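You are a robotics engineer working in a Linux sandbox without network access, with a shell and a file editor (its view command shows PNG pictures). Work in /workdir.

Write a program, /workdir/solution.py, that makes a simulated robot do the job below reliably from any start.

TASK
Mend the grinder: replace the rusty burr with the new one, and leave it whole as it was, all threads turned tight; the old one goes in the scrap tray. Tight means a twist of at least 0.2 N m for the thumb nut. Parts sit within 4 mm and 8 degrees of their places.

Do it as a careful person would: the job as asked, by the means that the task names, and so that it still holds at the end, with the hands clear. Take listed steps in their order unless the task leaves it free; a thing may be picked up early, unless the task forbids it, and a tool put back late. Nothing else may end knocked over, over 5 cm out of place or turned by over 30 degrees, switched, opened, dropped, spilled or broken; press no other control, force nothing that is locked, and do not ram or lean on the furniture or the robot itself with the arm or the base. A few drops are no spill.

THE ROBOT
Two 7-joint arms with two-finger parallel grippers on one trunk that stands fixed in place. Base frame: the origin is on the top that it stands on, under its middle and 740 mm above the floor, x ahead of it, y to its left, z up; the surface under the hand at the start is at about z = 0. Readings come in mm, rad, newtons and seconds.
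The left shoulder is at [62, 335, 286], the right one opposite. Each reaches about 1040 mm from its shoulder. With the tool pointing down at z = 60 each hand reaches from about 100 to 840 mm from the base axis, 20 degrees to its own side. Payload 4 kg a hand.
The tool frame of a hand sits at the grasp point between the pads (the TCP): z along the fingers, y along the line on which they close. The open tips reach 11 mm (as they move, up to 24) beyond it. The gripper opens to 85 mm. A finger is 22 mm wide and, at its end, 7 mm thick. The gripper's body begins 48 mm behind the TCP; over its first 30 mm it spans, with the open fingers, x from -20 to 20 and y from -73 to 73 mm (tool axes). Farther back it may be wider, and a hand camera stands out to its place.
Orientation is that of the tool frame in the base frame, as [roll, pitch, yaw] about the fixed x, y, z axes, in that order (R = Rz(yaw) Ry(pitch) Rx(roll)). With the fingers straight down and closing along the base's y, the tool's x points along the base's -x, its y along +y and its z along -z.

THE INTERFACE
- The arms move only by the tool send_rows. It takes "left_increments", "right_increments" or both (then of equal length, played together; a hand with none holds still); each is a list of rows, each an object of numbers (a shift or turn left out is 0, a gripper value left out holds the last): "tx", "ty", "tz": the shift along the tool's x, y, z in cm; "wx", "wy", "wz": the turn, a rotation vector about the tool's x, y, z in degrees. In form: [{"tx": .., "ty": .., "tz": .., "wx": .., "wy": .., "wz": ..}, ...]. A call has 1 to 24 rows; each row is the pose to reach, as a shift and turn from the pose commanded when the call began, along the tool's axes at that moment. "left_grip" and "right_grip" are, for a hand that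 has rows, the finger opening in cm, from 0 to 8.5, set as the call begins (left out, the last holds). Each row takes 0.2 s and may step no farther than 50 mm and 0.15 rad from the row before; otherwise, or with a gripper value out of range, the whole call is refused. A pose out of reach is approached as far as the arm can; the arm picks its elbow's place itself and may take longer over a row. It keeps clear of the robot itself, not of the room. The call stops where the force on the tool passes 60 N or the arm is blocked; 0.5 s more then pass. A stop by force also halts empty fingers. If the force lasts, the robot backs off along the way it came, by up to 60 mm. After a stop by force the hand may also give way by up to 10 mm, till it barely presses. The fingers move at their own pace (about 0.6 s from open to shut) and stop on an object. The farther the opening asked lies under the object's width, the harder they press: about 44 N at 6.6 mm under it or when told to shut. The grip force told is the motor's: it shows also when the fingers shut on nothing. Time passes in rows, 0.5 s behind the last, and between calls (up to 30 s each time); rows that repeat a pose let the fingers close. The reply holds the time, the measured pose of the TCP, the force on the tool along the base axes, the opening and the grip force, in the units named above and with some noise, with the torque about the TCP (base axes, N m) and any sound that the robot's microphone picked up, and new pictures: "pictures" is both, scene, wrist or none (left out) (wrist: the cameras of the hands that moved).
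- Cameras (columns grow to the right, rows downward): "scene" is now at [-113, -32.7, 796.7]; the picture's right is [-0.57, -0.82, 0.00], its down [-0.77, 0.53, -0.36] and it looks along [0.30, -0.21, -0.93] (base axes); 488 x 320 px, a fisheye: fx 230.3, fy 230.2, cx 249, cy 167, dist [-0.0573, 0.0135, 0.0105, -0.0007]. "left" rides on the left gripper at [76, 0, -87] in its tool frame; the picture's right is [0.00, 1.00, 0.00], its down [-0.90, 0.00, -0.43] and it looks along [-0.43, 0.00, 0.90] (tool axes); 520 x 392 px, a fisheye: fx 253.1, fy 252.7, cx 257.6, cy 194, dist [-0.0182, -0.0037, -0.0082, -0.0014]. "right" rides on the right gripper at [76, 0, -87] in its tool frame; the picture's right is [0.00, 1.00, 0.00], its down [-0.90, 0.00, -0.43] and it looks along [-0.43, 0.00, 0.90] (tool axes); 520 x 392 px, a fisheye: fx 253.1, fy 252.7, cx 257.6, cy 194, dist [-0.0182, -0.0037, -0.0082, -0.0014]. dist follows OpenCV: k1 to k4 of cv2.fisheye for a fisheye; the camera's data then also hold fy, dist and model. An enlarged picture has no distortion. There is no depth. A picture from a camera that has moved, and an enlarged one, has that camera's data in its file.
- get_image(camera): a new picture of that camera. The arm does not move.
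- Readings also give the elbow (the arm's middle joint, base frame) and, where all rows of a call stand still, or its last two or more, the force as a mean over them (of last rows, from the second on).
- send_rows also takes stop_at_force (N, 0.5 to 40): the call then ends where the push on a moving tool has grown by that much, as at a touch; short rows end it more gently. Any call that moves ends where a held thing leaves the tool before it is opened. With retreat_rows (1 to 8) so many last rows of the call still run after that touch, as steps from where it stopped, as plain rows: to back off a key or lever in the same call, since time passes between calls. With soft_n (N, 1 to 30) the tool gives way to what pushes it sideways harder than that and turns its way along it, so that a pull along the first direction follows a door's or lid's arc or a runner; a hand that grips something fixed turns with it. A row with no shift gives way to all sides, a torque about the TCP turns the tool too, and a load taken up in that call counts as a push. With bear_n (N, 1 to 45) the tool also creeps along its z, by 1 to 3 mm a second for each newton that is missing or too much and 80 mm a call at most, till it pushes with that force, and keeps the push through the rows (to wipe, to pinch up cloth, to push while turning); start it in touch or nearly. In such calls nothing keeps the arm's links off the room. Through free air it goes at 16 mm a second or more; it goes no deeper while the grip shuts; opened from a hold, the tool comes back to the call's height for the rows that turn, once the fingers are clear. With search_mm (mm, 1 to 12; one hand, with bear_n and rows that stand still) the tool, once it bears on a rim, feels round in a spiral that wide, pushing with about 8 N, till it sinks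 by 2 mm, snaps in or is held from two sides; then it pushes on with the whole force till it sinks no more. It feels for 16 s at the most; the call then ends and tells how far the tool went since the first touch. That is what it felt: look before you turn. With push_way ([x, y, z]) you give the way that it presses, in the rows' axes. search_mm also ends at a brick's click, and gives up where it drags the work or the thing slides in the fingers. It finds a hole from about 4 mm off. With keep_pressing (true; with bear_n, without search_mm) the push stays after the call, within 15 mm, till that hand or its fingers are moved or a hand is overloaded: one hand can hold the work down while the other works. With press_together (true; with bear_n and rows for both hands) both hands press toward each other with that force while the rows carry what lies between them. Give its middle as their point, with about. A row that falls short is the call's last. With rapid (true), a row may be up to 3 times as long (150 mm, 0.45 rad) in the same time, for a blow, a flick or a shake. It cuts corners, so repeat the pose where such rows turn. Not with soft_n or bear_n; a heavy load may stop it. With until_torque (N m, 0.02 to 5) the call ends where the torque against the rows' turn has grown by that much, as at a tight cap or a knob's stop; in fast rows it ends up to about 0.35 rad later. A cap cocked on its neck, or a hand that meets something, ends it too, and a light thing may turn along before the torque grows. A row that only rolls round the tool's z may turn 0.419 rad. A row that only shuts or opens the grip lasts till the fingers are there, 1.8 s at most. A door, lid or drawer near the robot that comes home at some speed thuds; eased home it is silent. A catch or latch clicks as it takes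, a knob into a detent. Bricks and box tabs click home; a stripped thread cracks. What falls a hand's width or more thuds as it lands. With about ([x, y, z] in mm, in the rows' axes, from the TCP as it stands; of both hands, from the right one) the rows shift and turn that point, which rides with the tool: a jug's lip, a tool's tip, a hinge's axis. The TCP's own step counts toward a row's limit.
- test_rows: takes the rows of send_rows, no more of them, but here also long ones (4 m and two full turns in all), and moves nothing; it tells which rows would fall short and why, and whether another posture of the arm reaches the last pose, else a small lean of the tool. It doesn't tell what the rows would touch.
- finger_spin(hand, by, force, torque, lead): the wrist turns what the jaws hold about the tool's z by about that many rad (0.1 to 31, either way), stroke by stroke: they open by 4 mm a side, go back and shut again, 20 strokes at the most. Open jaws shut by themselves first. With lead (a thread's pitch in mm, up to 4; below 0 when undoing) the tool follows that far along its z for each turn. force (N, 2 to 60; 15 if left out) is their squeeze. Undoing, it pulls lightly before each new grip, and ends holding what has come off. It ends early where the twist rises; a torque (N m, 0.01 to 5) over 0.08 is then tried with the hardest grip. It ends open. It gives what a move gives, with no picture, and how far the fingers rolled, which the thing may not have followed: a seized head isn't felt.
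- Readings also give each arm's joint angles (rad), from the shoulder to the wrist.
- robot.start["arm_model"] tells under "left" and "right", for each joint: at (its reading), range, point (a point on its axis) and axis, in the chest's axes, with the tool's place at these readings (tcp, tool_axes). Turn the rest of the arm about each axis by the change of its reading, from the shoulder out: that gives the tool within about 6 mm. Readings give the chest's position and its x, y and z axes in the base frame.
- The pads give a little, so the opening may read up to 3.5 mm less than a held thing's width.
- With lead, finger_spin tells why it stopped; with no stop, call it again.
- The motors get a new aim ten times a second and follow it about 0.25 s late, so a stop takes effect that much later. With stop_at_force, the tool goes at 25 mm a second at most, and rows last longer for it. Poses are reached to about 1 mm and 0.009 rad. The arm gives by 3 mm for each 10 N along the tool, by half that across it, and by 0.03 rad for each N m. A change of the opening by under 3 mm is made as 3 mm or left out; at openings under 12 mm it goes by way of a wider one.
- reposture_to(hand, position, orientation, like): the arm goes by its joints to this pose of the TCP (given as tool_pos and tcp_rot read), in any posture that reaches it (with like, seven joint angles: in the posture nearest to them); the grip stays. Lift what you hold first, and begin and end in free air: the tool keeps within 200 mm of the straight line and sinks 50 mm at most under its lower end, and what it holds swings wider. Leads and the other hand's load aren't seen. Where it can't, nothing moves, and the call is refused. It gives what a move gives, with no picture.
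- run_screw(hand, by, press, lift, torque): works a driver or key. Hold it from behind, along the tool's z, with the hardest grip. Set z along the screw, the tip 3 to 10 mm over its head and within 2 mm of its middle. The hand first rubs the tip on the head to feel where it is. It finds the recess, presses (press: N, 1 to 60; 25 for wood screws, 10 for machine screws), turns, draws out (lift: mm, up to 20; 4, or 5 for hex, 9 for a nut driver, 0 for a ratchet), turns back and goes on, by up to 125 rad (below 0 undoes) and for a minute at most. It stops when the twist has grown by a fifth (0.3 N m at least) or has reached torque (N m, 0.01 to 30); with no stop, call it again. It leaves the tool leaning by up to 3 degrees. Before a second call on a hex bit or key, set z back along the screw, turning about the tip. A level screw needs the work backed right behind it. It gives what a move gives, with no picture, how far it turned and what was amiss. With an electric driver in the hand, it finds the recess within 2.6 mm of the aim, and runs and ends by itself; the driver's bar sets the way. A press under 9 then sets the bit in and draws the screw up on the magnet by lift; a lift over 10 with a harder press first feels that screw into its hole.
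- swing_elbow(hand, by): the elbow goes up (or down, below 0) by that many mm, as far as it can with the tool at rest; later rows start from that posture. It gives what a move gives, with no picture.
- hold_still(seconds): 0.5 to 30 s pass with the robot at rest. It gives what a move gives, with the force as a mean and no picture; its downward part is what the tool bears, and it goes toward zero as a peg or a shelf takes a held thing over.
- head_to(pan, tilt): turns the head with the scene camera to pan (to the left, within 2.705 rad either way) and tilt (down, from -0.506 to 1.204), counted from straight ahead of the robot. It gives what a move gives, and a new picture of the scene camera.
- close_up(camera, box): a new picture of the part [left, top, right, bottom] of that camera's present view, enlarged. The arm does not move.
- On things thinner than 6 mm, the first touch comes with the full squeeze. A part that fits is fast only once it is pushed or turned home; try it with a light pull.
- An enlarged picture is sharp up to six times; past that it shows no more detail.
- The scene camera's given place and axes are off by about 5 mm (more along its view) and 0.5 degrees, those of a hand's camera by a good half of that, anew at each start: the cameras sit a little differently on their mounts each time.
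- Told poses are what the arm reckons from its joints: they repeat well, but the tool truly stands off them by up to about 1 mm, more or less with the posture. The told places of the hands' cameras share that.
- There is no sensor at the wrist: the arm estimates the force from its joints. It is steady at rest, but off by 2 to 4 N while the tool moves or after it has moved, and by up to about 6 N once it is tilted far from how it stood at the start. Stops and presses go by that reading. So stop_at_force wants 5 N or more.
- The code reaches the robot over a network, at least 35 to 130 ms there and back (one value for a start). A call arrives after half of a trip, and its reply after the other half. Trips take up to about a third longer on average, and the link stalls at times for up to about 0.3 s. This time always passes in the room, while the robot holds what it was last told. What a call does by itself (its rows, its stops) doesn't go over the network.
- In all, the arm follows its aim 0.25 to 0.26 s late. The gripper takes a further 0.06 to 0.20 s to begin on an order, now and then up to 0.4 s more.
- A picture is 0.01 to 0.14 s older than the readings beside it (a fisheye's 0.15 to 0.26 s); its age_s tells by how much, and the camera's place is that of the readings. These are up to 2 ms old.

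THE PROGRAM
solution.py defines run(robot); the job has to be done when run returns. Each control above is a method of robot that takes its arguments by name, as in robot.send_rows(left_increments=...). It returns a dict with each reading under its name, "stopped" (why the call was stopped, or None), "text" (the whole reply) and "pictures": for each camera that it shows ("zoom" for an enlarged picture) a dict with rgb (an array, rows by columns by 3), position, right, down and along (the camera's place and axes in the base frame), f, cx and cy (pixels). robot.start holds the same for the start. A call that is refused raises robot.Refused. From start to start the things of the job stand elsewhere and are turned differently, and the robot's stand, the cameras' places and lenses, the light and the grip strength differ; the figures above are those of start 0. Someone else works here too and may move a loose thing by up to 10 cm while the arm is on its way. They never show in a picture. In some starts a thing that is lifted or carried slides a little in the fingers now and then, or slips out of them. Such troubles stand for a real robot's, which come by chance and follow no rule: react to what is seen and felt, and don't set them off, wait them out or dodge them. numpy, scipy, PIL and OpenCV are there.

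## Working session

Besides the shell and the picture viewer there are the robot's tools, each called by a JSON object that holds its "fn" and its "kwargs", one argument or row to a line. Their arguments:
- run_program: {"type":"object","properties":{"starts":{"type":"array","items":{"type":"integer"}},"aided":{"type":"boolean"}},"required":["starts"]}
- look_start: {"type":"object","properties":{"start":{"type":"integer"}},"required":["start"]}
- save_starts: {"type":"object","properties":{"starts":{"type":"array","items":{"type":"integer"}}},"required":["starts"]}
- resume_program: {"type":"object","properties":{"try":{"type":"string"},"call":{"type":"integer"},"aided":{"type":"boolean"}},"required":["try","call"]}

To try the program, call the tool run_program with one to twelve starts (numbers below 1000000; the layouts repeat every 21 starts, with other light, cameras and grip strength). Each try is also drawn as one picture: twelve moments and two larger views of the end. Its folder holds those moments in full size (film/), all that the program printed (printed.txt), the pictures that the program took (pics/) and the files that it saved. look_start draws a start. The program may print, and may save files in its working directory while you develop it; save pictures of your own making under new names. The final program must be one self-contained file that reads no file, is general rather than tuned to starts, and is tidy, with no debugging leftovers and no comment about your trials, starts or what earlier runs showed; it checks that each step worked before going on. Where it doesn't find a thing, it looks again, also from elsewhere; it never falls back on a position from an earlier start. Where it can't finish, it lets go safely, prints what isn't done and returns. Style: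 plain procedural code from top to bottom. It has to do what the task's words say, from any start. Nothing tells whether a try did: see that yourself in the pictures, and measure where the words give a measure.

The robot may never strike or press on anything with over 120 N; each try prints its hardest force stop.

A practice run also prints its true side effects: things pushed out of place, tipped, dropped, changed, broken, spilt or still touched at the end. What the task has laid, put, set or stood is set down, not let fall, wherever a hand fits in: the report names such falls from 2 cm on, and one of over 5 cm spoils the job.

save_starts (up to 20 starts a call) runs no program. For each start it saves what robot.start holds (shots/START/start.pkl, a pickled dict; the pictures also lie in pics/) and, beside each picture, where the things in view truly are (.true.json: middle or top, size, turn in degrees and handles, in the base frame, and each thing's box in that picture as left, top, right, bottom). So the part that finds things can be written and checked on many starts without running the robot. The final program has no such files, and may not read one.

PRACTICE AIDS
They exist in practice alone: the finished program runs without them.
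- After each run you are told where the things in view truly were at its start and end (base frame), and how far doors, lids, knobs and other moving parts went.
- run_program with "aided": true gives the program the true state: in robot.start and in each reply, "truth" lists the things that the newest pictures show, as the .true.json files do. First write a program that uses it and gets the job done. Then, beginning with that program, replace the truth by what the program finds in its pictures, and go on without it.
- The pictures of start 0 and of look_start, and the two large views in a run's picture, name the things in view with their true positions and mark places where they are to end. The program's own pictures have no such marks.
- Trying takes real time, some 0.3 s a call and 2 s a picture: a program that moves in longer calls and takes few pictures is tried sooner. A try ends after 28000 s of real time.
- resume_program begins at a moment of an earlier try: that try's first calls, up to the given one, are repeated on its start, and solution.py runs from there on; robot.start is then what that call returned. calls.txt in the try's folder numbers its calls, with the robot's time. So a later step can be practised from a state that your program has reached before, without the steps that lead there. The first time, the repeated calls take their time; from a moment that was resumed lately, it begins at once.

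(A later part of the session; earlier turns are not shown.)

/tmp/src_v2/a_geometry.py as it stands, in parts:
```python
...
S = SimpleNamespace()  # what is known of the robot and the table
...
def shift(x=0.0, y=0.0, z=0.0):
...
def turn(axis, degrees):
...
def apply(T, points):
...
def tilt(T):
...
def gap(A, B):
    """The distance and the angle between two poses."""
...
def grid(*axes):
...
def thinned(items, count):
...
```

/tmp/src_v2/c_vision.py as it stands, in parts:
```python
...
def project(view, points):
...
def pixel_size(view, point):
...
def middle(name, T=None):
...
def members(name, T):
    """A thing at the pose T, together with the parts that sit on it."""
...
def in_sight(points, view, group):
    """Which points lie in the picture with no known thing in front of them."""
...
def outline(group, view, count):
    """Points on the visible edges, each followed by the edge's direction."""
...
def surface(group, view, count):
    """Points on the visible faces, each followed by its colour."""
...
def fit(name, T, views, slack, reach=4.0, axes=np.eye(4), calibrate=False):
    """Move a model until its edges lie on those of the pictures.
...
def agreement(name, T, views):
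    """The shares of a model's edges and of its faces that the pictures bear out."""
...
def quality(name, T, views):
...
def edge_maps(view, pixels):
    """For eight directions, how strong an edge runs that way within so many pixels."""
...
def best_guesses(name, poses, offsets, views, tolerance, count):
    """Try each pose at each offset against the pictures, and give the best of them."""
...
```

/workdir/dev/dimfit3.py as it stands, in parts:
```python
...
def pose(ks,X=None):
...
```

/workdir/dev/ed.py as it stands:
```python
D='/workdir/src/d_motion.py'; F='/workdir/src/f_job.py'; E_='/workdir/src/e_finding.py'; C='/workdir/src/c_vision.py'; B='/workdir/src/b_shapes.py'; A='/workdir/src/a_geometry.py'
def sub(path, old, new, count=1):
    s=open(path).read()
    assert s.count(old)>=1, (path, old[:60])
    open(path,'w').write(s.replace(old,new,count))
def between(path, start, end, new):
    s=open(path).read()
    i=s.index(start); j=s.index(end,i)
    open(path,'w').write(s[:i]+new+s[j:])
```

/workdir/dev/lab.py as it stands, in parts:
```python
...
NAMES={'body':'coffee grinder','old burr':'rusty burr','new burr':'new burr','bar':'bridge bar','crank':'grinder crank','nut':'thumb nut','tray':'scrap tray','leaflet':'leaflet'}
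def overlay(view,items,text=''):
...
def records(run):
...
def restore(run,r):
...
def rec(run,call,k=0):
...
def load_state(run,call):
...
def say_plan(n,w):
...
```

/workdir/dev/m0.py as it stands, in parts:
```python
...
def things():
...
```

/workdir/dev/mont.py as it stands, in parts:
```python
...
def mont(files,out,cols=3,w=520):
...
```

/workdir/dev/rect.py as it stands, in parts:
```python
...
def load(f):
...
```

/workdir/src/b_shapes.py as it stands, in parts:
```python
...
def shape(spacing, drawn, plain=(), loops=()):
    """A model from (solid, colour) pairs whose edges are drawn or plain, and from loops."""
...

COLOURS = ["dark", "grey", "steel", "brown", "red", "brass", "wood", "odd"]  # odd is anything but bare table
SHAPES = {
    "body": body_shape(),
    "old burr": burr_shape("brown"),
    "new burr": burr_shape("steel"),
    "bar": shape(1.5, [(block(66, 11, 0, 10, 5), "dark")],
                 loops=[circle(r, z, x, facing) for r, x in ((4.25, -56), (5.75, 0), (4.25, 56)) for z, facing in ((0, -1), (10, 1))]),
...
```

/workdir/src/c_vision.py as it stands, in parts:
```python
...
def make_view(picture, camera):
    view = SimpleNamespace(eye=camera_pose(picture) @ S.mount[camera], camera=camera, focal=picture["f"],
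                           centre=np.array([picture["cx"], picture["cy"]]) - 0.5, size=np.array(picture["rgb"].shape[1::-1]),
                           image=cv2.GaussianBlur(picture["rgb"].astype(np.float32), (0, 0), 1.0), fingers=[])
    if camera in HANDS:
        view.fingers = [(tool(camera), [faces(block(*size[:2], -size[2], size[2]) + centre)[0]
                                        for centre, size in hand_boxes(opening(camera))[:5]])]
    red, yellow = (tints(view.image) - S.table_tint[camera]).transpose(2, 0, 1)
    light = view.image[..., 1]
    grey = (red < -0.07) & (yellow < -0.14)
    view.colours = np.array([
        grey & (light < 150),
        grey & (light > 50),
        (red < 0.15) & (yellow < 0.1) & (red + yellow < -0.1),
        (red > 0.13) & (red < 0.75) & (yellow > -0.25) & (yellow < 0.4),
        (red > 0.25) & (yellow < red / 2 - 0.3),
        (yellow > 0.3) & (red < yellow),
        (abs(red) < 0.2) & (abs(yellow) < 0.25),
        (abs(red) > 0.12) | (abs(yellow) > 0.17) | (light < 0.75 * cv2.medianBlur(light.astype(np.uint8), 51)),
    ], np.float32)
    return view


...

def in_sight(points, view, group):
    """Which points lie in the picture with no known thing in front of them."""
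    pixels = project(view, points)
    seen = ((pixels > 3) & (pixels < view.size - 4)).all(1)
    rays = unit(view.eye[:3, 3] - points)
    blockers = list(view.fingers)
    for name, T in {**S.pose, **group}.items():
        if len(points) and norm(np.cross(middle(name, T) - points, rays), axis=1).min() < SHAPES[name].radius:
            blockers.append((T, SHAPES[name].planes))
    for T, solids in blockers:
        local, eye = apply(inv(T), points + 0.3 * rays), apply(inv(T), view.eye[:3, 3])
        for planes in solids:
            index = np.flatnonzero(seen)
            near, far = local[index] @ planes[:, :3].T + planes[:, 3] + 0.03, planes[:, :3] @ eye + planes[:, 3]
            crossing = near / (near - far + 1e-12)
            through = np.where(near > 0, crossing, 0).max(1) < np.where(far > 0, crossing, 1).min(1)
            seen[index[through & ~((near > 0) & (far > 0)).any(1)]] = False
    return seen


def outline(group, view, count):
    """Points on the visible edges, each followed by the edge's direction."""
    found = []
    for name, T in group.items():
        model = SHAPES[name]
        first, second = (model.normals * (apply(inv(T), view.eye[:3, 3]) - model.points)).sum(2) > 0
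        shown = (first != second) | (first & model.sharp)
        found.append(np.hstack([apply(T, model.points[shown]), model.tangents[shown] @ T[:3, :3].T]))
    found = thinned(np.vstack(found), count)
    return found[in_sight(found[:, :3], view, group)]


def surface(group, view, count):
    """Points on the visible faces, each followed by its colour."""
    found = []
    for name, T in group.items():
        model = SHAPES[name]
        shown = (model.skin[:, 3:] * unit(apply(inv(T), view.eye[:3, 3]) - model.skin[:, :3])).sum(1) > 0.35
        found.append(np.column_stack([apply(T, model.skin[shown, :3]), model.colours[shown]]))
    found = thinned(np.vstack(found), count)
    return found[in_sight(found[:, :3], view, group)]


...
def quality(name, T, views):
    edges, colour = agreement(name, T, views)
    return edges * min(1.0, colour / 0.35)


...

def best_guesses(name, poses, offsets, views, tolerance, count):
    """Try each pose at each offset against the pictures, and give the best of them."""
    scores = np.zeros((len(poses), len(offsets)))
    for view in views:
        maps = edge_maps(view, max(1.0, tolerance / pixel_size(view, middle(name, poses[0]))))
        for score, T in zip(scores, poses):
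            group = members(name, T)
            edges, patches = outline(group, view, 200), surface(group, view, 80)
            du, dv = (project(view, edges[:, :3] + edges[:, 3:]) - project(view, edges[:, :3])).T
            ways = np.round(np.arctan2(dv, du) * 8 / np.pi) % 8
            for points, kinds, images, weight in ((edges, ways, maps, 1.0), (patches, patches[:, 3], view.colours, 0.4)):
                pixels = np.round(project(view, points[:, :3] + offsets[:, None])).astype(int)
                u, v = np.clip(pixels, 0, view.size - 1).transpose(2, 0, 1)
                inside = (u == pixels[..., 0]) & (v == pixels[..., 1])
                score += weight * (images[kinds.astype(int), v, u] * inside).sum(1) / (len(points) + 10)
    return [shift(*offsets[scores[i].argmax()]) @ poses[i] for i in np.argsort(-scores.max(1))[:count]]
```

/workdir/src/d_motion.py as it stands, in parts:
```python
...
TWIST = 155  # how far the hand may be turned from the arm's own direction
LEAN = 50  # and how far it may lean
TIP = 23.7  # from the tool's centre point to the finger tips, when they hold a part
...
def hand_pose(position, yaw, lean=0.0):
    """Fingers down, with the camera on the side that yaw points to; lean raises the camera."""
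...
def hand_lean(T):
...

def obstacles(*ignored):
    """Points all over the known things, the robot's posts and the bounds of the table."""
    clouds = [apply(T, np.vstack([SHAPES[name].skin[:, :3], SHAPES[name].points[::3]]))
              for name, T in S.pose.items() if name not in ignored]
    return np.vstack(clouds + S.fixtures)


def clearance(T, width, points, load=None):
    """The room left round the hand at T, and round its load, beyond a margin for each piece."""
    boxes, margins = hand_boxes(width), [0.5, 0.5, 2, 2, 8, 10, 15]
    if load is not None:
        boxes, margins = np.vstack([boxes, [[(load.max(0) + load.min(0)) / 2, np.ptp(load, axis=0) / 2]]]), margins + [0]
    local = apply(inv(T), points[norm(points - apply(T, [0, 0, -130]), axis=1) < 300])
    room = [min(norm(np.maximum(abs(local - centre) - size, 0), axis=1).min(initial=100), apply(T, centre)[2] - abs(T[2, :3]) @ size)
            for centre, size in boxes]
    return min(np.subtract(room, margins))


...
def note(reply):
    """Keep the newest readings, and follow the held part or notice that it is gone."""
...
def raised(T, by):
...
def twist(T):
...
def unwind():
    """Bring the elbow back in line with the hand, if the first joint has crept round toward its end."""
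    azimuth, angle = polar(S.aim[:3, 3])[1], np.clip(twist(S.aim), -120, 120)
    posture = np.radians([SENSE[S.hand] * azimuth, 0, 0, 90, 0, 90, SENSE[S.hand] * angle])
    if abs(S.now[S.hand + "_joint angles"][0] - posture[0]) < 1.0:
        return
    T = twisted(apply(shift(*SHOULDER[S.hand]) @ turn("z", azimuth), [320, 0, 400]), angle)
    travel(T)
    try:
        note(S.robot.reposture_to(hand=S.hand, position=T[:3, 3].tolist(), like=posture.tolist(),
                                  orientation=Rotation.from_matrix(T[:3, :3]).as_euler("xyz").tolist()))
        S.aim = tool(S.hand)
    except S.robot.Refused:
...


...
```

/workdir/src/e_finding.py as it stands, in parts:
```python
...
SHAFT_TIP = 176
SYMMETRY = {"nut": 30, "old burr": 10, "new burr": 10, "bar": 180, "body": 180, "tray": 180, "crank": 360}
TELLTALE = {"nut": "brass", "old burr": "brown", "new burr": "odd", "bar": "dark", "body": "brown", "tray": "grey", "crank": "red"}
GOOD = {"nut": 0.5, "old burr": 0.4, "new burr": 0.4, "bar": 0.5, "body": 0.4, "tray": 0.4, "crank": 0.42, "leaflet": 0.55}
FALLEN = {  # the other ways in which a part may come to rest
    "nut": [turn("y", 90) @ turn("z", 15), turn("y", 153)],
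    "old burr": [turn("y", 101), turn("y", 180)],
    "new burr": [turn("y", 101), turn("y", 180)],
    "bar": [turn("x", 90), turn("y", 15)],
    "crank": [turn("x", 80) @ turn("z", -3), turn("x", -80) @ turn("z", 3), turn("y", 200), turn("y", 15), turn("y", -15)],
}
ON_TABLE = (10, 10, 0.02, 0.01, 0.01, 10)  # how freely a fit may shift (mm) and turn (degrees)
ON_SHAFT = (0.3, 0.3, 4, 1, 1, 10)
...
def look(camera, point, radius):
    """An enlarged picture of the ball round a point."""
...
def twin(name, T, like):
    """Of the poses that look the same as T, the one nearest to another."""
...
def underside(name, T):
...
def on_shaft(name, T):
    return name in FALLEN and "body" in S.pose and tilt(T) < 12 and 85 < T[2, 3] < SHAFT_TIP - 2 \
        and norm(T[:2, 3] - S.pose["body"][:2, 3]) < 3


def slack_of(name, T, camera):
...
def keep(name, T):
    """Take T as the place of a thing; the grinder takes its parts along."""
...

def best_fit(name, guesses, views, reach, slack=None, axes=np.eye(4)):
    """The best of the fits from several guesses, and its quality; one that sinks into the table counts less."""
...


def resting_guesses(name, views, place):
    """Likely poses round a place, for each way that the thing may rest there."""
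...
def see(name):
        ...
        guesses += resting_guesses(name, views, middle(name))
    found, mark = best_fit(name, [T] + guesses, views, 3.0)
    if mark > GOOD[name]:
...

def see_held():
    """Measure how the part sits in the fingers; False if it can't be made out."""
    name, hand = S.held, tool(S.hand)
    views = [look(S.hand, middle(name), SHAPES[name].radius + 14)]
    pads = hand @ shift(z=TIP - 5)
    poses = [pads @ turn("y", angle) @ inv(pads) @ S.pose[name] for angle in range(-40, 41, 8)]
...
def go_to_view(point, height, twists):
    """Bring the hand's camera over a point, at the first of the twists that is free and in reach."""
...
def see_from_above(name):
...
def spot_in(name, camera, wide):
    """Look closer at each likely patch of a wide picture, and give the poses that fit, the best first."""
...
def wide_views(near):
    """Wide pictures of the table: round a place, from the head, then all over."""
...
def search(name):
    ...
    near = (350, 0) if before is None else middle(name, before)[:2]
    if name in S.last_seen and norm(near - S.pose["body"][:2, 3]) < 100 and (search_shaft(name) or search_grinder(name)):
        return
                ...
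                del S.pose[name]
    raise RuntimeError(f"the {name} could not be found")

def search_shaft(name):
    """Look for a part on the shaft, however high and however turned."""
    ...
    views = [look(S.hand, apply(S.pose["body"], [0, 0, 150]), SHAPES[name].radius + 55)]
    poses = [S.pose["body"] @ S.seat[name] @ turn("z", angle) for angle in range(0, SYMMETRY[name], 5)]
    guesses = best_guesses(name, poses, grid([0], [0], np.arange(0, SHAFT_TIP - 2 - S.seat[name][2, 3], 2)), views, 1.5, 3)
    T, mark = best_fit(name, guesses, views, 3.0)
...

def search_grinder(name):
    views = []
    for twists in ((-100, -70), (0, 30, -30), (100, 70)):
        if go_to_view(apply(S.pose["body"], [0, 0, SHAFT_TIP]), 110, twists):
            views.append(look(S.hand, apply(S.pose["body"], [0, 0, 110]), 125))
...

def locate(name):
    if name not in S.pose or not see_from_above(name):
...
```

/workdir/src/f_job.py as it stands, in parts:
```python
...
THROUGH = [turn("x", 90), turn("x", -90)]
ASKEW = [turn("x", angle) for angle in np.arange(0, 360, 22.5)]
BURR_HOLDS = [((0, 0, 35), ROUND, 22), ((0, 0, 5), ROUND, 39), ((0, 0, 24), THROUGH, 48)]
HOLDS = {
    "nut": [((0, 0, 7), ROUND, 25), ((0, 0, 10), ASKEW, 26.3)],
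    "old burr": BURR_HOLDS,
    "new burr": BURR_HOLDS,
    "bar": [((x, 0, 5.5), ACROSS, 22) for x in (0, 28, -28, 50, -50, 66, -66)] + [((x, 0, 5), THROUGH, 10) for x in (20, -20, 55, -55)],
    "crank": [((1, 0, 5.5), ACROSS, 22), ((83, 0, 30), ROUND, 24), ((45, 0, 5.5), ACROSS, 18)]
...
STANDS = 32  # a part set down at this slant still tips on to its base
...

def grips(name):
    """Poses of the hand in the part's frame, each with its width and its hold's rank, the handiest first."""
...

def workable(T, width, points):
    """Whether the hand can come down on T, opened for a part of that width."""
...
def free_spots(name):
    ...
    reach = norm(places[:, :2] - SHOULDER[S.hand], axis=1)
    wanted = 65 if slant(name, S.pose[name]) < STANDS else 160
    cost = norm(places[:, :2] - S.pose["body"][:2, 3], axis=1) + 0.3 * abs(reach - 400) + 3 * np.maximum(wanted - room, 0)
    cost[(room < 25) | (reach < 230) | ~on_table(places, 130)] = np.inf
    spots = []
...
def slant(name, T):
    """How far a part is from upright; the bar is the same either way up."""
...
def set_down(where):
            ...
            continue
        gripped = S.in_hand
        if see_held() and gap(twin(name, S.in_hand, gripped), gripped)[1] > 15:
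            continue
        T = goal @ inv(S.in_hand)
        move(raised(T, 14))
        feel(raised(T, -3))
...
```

```bash
cd /workdir && python3 - <<'E'
exec(open('dev/ed.py').read())
# shapes: the knob has the table's colour, which tells nothing
sub(B,'''COLOURS = ["dark", "grey", "steel", "brown", "red", "brass", "wood", "odd"]  # odd is anything but bare table''','''COLOURS = ["dark", "grey", "steel", "brown", "red", "brass", "odd", "wood"]  # odd is anything but bare table; wood tells nothing''')
sub(C,'''        (abs(red) < 0.2) & (abs(yellow) < 0.25),
''','')
sub(C,'''        found.append(np.column_stack([apply(T, model.skin[shown, :3]), model.colours[shown]]))''','''        shown &= model.colours != COLOURS.index("wood")
        found.append(np.column_stack([apply(T, model.skin[shown, :3]), model.colours[shown]]))''')
sub(C,'''def in_sight(points, view, group):
    """Which points lie in the picture with no known thing in front of them."""''','''def in_sight(points, view, things):
    """Which points lie in the picture, with neither the fingers nor one of the things in front of them."""''')
sub(C,'for name, T in {**S.pose, **group}.items():','for name, T in things.items():')
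sub(C,'in_sight(found[:, :3], view, group)]','in_sight(found[:, :3], view, {**S.pose, **group})]',2)
sub(C,'return edges * min(1.0, colour / 0.35)','return edges * min(1.0, colour / (0.25 if name == "new burr" else 0.35))')
between(C,'def best_guesses(','\n\n\n','''def best_guesses(name, poses, offsets, views, tolerance, count):
    """Try each pose at each offset against the pictures, and give the best of them; each pose may have its own offsets."""
    offsets = np.broadcast_to(offsets, (len(poses), *np.shape(offsets)[-2:]))
    scores = np.zeros(offsets.shape[:2])
    for view in views:
        maps = edge_maps(view, max(1.0, tolerance / pixel_size(view, middle(name, poses[0]))))
        framed = np.pad(np.concatenate([maps, 0.4 * view.colours]), ((0, 0), (1, 1), (1, 1)))
        for score, T, shifts in zip(scores, poses, offsets):
            group = members(name, T)
            edges, patches = outline(group, view, 200), surface(group, view, 80)
            du, dv = (project(view, edges[:, :3] + edges[:, 3:]) - project(view, edges[:, :3])).T
            ways = np.round(np.arctan2(dv, du) * 8 / np.pi) % 8
            for points, layers in ((edges, ways), (patches, 8 + patches[:, 3])):
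                local, moves = apply(inv(view.eye), points[:, :3]), shifts @ view.eye[:3, :3]
                x, y, z = np.float32(local.T[:, None]) + np.float32(moves.T[:, :, None])
                u, v = (np.clip(side * (view.focal / z) + float(centre + 1.5), 0, size + 1).astype(int)
                        for side, centre, size in zip((x, y), view.centre, view.size.tolist()))
                score += framed[layers.astype(int), v, u].sum(1) / (len(points) + 10)
    return [shift(*offsets[i, scores[i].argmax()]) @ poses[i] for i in np.argsort(-scores.max(1))[:count]]''')
between(D,'def obstacles(','def clearance','''def cloud(*ignored):
    """Points all over the known things."""
    return np.vstack([np.zeros((0, 3))] + [apply(T, np.vstack([SHAPES[name].skin[:, :3], SHAPES[name].points[::3]]))
                                           for name, T in S.pose.items() if name not in ignored])


def obstacles(*ignored):
    """The known things, the robot's own parts and the bounds of the table."""
    return np.vstack([cloud(*ignored)] + S.fixtures)


''')
between(E_,'def best_fit(','def resting_guesses','''def doubt(name, T, views):
    """How much speaks against a loose part at T: being mostly hidden, or sunk into the table or another thing."""
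    if name not in S.last_seen or name == S.held or on_shaft(name, T) or views[0].camera not in S.calibrated:
        return 0.0
    others = {other: P for other, P in S.pose.items() if other != name}
    shown = max(in_sight(apply(T, thinned(SHAPES[name].skin[:, :3], 100)), view, others).mean() for view in views)
    local = apply(inv(T), cloud(name, "leaflet"))
    depths = [-(local @ planes[:, :3].T + planes[:, 3]).max(1).min() for planes in SHAPES[name].planes]
    return max(0, 0.6 - shown) + max(0, max(*depths, -underside(name, T)) - 2.5) / 10


def best_fit(name, guesses, views, reach, slack=None, axes=np.eye(4)):
    """The best of the fits from several guesses, and its mark."""
    fits = [fit(name, T, views, slack or slack_of(name, T, views[0].camera), reach, axes) for T in guesses]
    marks = [quality(name, T, views) - doubt(name, T, views) for T in fits]
    return fits[int(np.argmax(marks))], max(marks)


''')
sub(E_,'"old burr": 0.4, "new burr": 0.4,','"old burr": 0.37, "new burr": 0.37,')
sub(E_,'tilt(T) < 12 and 85 <','tilt(T) < 25 and 85 <')
sub(E_,'''    found, mark = best_fit(name, [T] + guesses, views, 3.0)''','''    found, mark = best_fit(name, [S.pose[name] if name in S.seated else T] + guesses, views, 3.0)''')
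sub(E_,'''    poses = [S.pose["body"] @ S.seat[name] @ turn("z", angle) for angle in range(0, SYMMETRY[name], 5)]
''','''    dips = (0, 8, -8, 16, -16) if name in ("bar", "crank") else (0,)
    poses = [S.pose["body"] @ S.seat[name] @ turn("z", angle) @ turn("y", dip) for angle, dip in grid(range(0, SYMMETRY[name], 5), dips)]
''')
between(E_,'def search_grinder(','def locate','''def any_way(name):
    """Turns that cover all the ways in which a part may lie on something uneven."""
    if name in ("bar", "crank"):
        angles = grid(range(0, SYMMETRY[name], 10), range(-45, 46, 15), range(0, SYMMETRY[name], 45))
    else:
        angles = [(way, dip, 0) for dip in range(0, 181, 18) for way in np.arange(0, 360, 18 / max(np.sin(np.radians(dip)), 0.05))]
    return [turn("z", way) @ turn("y", dip) @ turn("x", roll) for way, dip, roll in angles]


def landings(name, poses, places):
    """For each pose, the offsets that move it by the places and lower it till it touches the grinder."""
    points, corner = cloud(name, *(("bar", "crank") if name == "nut" else ())), S.pose["body"][:2, 3] - 200
    cells = ((points[:, :2] - corner) / 2).astype(int)
    near = ((cells >= 0) & (cells < 200)).all(1)
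    relief = np.zeros((200, 200), np.float32)
    np.maximum.at(relief, tuple(cells[near].T), points[near, 2])
    relief = cv2.morphologyEx(relief, cv2.MORPH_CLOSE, np.ones((5, 5)))
    for T in poses:
        skin = apply(T, thinned(SHAPES[name].skin[:, :3], 120))
        i, j = ((skin[:, :2] + places[:, None] - corner) / 2).astype(int).transpose(2, 0, 1)
        yield np.column_stack([places, (relief[i, j] - skin[:, 2]).max(1) - 1])


def search_grinder(name):
    """Look from three sides for a part that lies on the grinder in whatever way."""
    centre = apply(S.pose["body"], [0, 0, 110])
    views = [look(S.hand, centre, 125) for twists in SIDES if go_to_view(centre, 175, twists)]
    if not views:
        return False
    T, mark = on_grinder(name, centre, views)
    if mark > 0.85 * GOOD[name]:
        keep(name, T)
    return mark > 0.85 * GOOD[name]


def on_grinder(name, centre, views):
    step = 3 + SHAPES[name].radius / 30
    places = grid(*[np.arange(-75, 76, step)] * 2)
    poses = [shift(*centre + (0, 0, 90) - middle(name, R)) @ R for R in any_way(name)]
    offsets = list(landings(name, poses, places[norm(places, axis=1) < 80]))
    return best_fit(name, best_guesses(name, poses, offsets, views, 0.7 * step, 20), views, 6.0, (10, 10, 10, 15, 15, 15))


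''')
sub(E_,'''    for twists in ((-100, -70), (0, 30, -30), (100, 70)):
        if go_to_view(apply(S.pose["body"], [0, 0, SHAFT_TIP]), 80''','''    for twists in SIDES:
        if go_to_view(apply(S.pose["body"], [0, 0, SHAFT_TIP]), 80''')
sub(E_,'ON_TABLE = (','SIDES = ((-100, -70), (0, 30, -30), (100, 70))  # twists of the hand for views from three sides\nON_TABLE = (')
between(E_,'    if name in S.last_seen and norm(near','    raise RuntimeError(f"the {name} could not be found")','''    by_grinder = name in S.last_seen and norm(near - S.pose["body"][:2, 3]) < 150
    if by_grinder and search_shaft(name):
        return
    for count, (camera, wide) in enumerate(wide_views(near)):
        for T in spot_in(name, camera, wide):
            keep(name, T if before is None else twin(name, T, before))
            if see_from_above(name):
                return
            if name in FALLEN:
                del S.pose[name]
        if count == 0 and by_grinder and search_grinder(name):
            return
''')
E
cat > dev/t6.py <<'E'
exec(open('/workdir/dev/lab.py').read())
ims=[]
for run in sys.argv[1:]:
    for r in records(run):
        if len(r['views'])==3 and r['name']!='body':
            n=r['name']; t=r['truth'].get(NAMES[n]); on=t and t['centre'][2]>60
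            if not on and os.environ.get('ALL') is None: continue
            views=restore(run,r); S.last_seen={n:1}; t0=time.time()
            centre=apply(S.pose['body'],[0,0,110]); T,q=on_grinder(n,centre,views)
            print(run,views[0].call,n,f'q={q:.2f}',agreement(n,T,views),'tilt',round(tilt(T)),t and (t['tilt'],(middle(n,T)-t['centre']).round(1)),round(time.time()-t0),'s',flush=True)
            if on: ims+=[overlay(v,[(n,T)]) for v in views]
if ims: mont(ims,'/tmp/a.png',3,420)
E
python3 dev/t6.py 022_start12 022_start14 022_start17 022_start15
```

```text
022_start12 490 nut q=0.57 (np.float64(0.5653028112638785), np.float32(0.8801743)) tilt 36 (36, array([-0.2, -0.3, -0. ])) 10 s
022_start14 134 nut q=0.32 (np.float64(0.3180383903828044), np.float32(0.66212535)) tilt 30 (112, array([-0.2,  1.3,  0.1])) 10 s
022_start17 122 nut q=0.39 (np.float64(0.3851209151869858), np.float32(0.75189394)) tilt 61 (118, array([7.4, 0.7, 4.2])) 10 s
022_start15 172 bar q=0.89 (np.float64(0.8928939166066255), np.float32(0.93789476)) tilt 14 (166, array([-0.4, -0.3, -0.1])) 21 s
```

View /tmp/a.png

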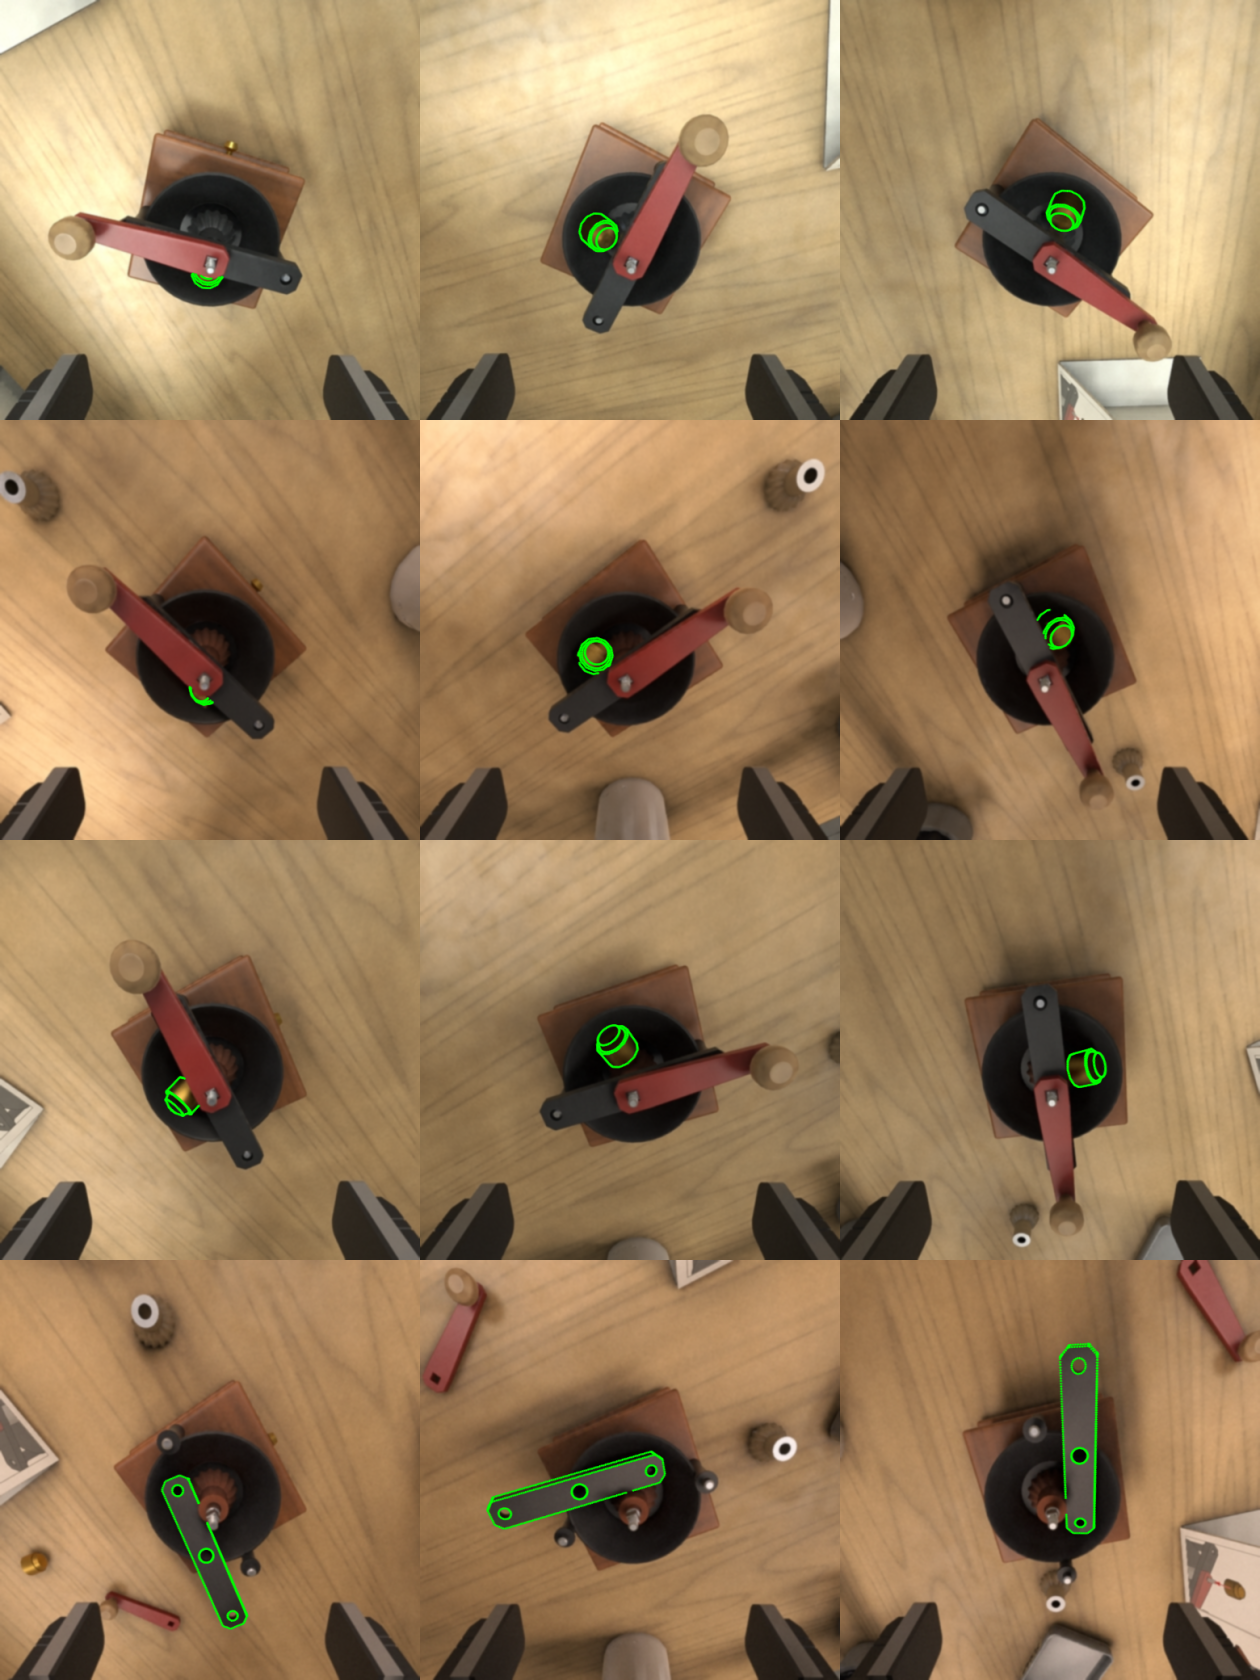

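```bash
cd /workdir && python3 - <<'E'
exec(open('dev/ed.py').read())
sub(E_,'''    return best_fit(name, best_guesses(name, poses, offsets, views, 0.7 * step, 20), views, 6.0, (10, 10, 10, 15, 15, 15))
''','''    guesses = best_guesses(name, poses, offsets, views, 0.7 * step, 12)
    if SYMMETRY[name] < 90:
        poses = [shift(*middle(name, guesses[0]) - middle(name, T)) @ T for T in poses]
        guesses += best_guesses(name, poses, grid(*[np.arange(-7.5, 8, 1.5)] * 3), views, 1.0, 20)
    return best_fit(name, guesses, views, 4.0, (10, 10, 10, 15, 15, 15))
''')
E
python3 dev/t6.py 022_start12 022_start14 022_start17 022_start15; python3 - <<'E'
exec(open('/workdir/dev/lab.py').read())
ims=[]
for run,call in (('022_start14',134),('022_start17',122)):
    r=rec(run,call); views=restore(run,r); c=r['truth']['thumb nut']['centre']
    for v in views:
        u,w=project(v,np.array(c)).astype(int); ims.append(np.clip(v.image[w-70:w+70,u-70:u+70,::-1]*1.5,0,255).astype(np.uint8)); print(v.size,pixel_size(v,c))
mont(ims,'/tmp/a.png',3,300)
E
```

```text
022_start12 490 nut q=0.57 (np.float64(0.566445389690367), np.float32(0.8801743)) tilt 36 (36, array([-0.2, -0.3, -0. ])) 14 s
022_start14 134 nut q=0.49 (np.float64(0.49089676339916793), np.float32(0.6647059)) tilt 108 (112, array([-2.6, -2.2,  3.1])) 15 s
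022_start17 122 nut q=0.61 (np.float64(0.6096812021215978), np.float32(0.7713249)) tilt 119 (118, array([0.5, 0.3, 0.3])) 14 s
022_start15 172 bar q=0.89 (np.float64(0.8926087217619096), np.float32(0.93789476)) tilt 14 (166, array([-0.4, -0.3, -0.1])) 18 s
[520 520] 0.6615812165110335
[520 520] 0.6349376902976303
[520 520] 0.6184769075134101
[520 520] 0.6314034298508696
[520 520] 0.602180064340442
[520 520] 0.6172680516643481
```

```bash
cd /workdir && python3 - <<'E'
exec(open('dev/ed.py').read())
sub(E_,'views = [look(S.hand, centre, 125) for twists in SIDES','views = [look(S.hand, centre, 55 + SHAPES[name].radius) for twists in SIDES')
sub(F,'ASKEW = [turn("x", angle) for angle in np.arange(0, 360, 22.5)]\n','ANY = []  # the nut is nearly a ball, and may be taken from any side\n')
sub(F,'((0, 0, 10), ASKEW, 26.3)','((0, 0, 10), ANY, 26.3)')
between(F,'def grips(name):','def workable','''def ways_round(name, ways):
    """A hold's ways for the part as it lies: on a round part, they are turned so that the fingers close on the level."""
    part = S.pose[name]
    if ways is ANY:
        return [inv(part) @ shift(*part[:3, 3]) @ turn("z", angle) for angle in range(0, 360, 15)]
    level = np.degrees(np.arctan2(part[2, 1], part[2, 0])) if tilt(part) > 12 else 15
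    return [turn("z", level) @ way for way in ways] if SYMMETRY[name] < 90 else ways


def grips(name):
    """Poses of the hand in the part's frame, each with its width and its hold's rank, the handiest first."""
    part, options = S.pose[name], []
    for rank, (centre, ways, width) in enumerate(HOLDS[name]):
        for way in ways_round(name, ways):
            roll = abs((part @ way)[2, 1])
            for lean, aside, depth in grid(range(-180, 180, 15), (0, 6, -6), (4, 1)) if roll < 0.72 else ():
                G = shift(*centre) @ way @ hand_pose((0, 0, 0), 0, lean) @ shift(aside, 0, depth - TIP)
                T = part @ G
                if hand_lean(T) < LEAN and abs(twist(T)) < TWIST and sum(np.less(gap(T, P), (8, 20)).all() for P in S.failed) < 2:
                    cost = hand_lean(T) + (twist(T) / 30) ** 2 + 5 * abs(aside) - 4 * depth + 100 * roll + 25 * min(rank, 2)
                    options.append((cost, G, width, rank))
    return [option[1:] for option in sorted(options, key=lambda option: option[0])]


''')
sub(F,'''        gripped = S.in_hand
        if see_held() and gap(twin(name, S.in_hand, gripped), gripped)[1] > 15:
            continue
        T = goal @ inv(S.in_hand)
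''','''        see_held()
        T = goal @ inv(S.in_hand)
        if gap(T, S.aim)[1] > 5 and not workable(raised(T, 3), S.held_width, obstacles(name)):
            continue
''')
sub(F,'''    wanted = 65 if slant(name, S.pose[name]) < STANDS else 160
    cost = norm(places[:, :2] - S.pose["body"][:2, 3], axis=1) + 0.3 * abs(reach - 400) + 3 * np.maximum(wanted - room, 0)
''','''    wanted = 65 if slant(name, S.pose[name]) < STANDS else 130
    cost = norm(places[:, :2] - S.pose["body"][:2, 3], axis=1) + ((reach - 380) / 12) ** 2 + 3 * np.maximum(wanted - room, 0)
''')
sub(D,'''    """Bring the elbow back in line with the hand, if the first joint has crept round toward its end."""
''','''    """Raise the elbow if the wrist is bent to its end, and bring it in line with the hand if the first joint has crept round."""
    if abs(S.now[S.hand + "_joint angles"][5]) > 1.95:
        note(S.robot.swing_elbow(hand=S.hand, by=300))
''')
E
python3 - <<'E'
exec(open('/workdir/dev/lab.py').read())
from scipy.spatial import HalfspaceIntersection
for run in sorted(glob.glob('runs/02[12]_*')):
    r=records(os.path.basename(run))[-1]; h=HalfspaceIntersection(r['table'],np.array([300.,100])).intersections
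    print(run,h.min(0).round(),h.max(0).round())
for run,call in (('022_start12',490),('022_start14',134),('022_start17',122),('022_start15',172)):
    st=sorted(pickle.load(open(f'runs/{run}/states.pkl','rb'))); c=[x for x in st if x<call][-1]; load_state(run,c)
    r=rec(run,call); n=r['name']; now=S.now; views=restore(run,r); S.now=now
    T,q=on_grinder(n,apply(S.pose['body'],[0,0,110]),views); keep(n,T); S.failed=[]
    print(run,c,apply(inv(S.pose['body']),middle(n)).round()); say_plan(n,'table')
    if n=='nut':
        for p in ('crank','bar'): S.pose.pop(p); S.seated.pop(p)
        say_plan(n,'table')
print(sorted(pickle.load(open('runs/022_start20/states.pkl','rb'))))
E
```

```text
runs/021_start0 [-133. -452.] [732. 675.]
runs/021_start1 [-220. -386.] [904. 521.]
runs/021_start10 [-129. -441.] [769. 837.]
runs/021_start2 [ -88. -499.] [805. 796.]
runs/021_start4 [ -90. -498.] [812. 802.]
runs/021_start5 [ -79. -490.] [820. 819.]
runs/021_start6 [ -85. -499.] [793. 777.]
runs/021_start8 [-126. -630.] [777. 679.]
runs/022_start11 [ -76. -435.] [813. 852.]
runs/022_start12 [-143. -484.] [743. 805.]
runs/022_start13 [ -78. -541.] [834. 773.]
runs/022_start14 [-134. -550.] [755. 742.]
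runs/022_start15 [ -82. -440.] [810. 849.]
runs/022_start17 [ -73. -500.] [820. 802.]
runs/022_start19 [-126. -633.] [773. 669.]
runs/022_start20 [ -82. -585.] [818. 722.]
runs/022_start3 [-130. -548.] [767. 758.]
runs/022_start7 [-131. -446.] [755. 830.]
022_start12 480 [ -5.  23. 116.]
nut table None 10.3 s
nut table table w26.3 lean 0 twist 73 grip [-8.2, -1.6, 32.0] 1.0 s
022_start14 124 [-14.  15. 118.]
nut table None 11.2 s
nut table table w26.3 lean 0 twist 89 grip [-21.4, 2.8, 3.1] 2.6 s
022_start17 112 [ -3.  23. 117.]
nut table None 11.5 s
nut table table w25 lean 44 twist -148 grip [-21.8, -1.9, 12.9] 0.6 s
022_start15 161 [-33.  27. 130.]
bar table table w22 lean 14 twist -85 grip [-0.0, -0.0, 28.2] 0.2 s
[37, 106, 129, 150, 166, 190, 212, 223, 228, 242, 269, 291, 295, 299, 303, 307, 311, 315, 318, 322, 326, 329, 348, 362, 386]
```

```bash
cd /workdir && ls && wc -l src/*.py && cat dev/mk.sh && ls runs | tail -30
```

```text
dev
pics
runs
shots
solution.py
src
start0
   79 src/a_geometry.py
  117 src/b_shapes.py
  213 src/c_vision.py
  208 src/d_motion.py
  374 src/e_finding.py
  466 src/f_job.py
 1457 total
#!/bin/sh
# mk.sh final | mk.sh [p [parts [seed [most [resume]]]]]
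cd /workdir; cat src/[a-y]_*.py > solution.py
if [ "$1" != final ]; then
cat dev/z_dev.py dev/z_chaos.py >> solution.py
echo "CHAOS = dict(p=${1:-0}, parts='${2:-nut,crank,bar,old burr,new burr}', seed=${3:-0}, most=${4:-4}, resume=${5:-None})" >> solution.py
fi
python3 -c "import ast;ast.parse(open('/workdir/solution.py').read())" && wc -l solution.py
019_start36
019_start37
019_start38
019_start39
019_start40
019_start41
020_start0
020_start16
020_start18
020_start3
020_start7
020_start9
021_start0
021_start1
021_start10
021_start2
021_start4
021_start5
021_start6
021_start8
022_start11
022_start12
022_start13
022_start14
022_start15
022_start17
022_start19
022_start20
022_start3
022_start7
```

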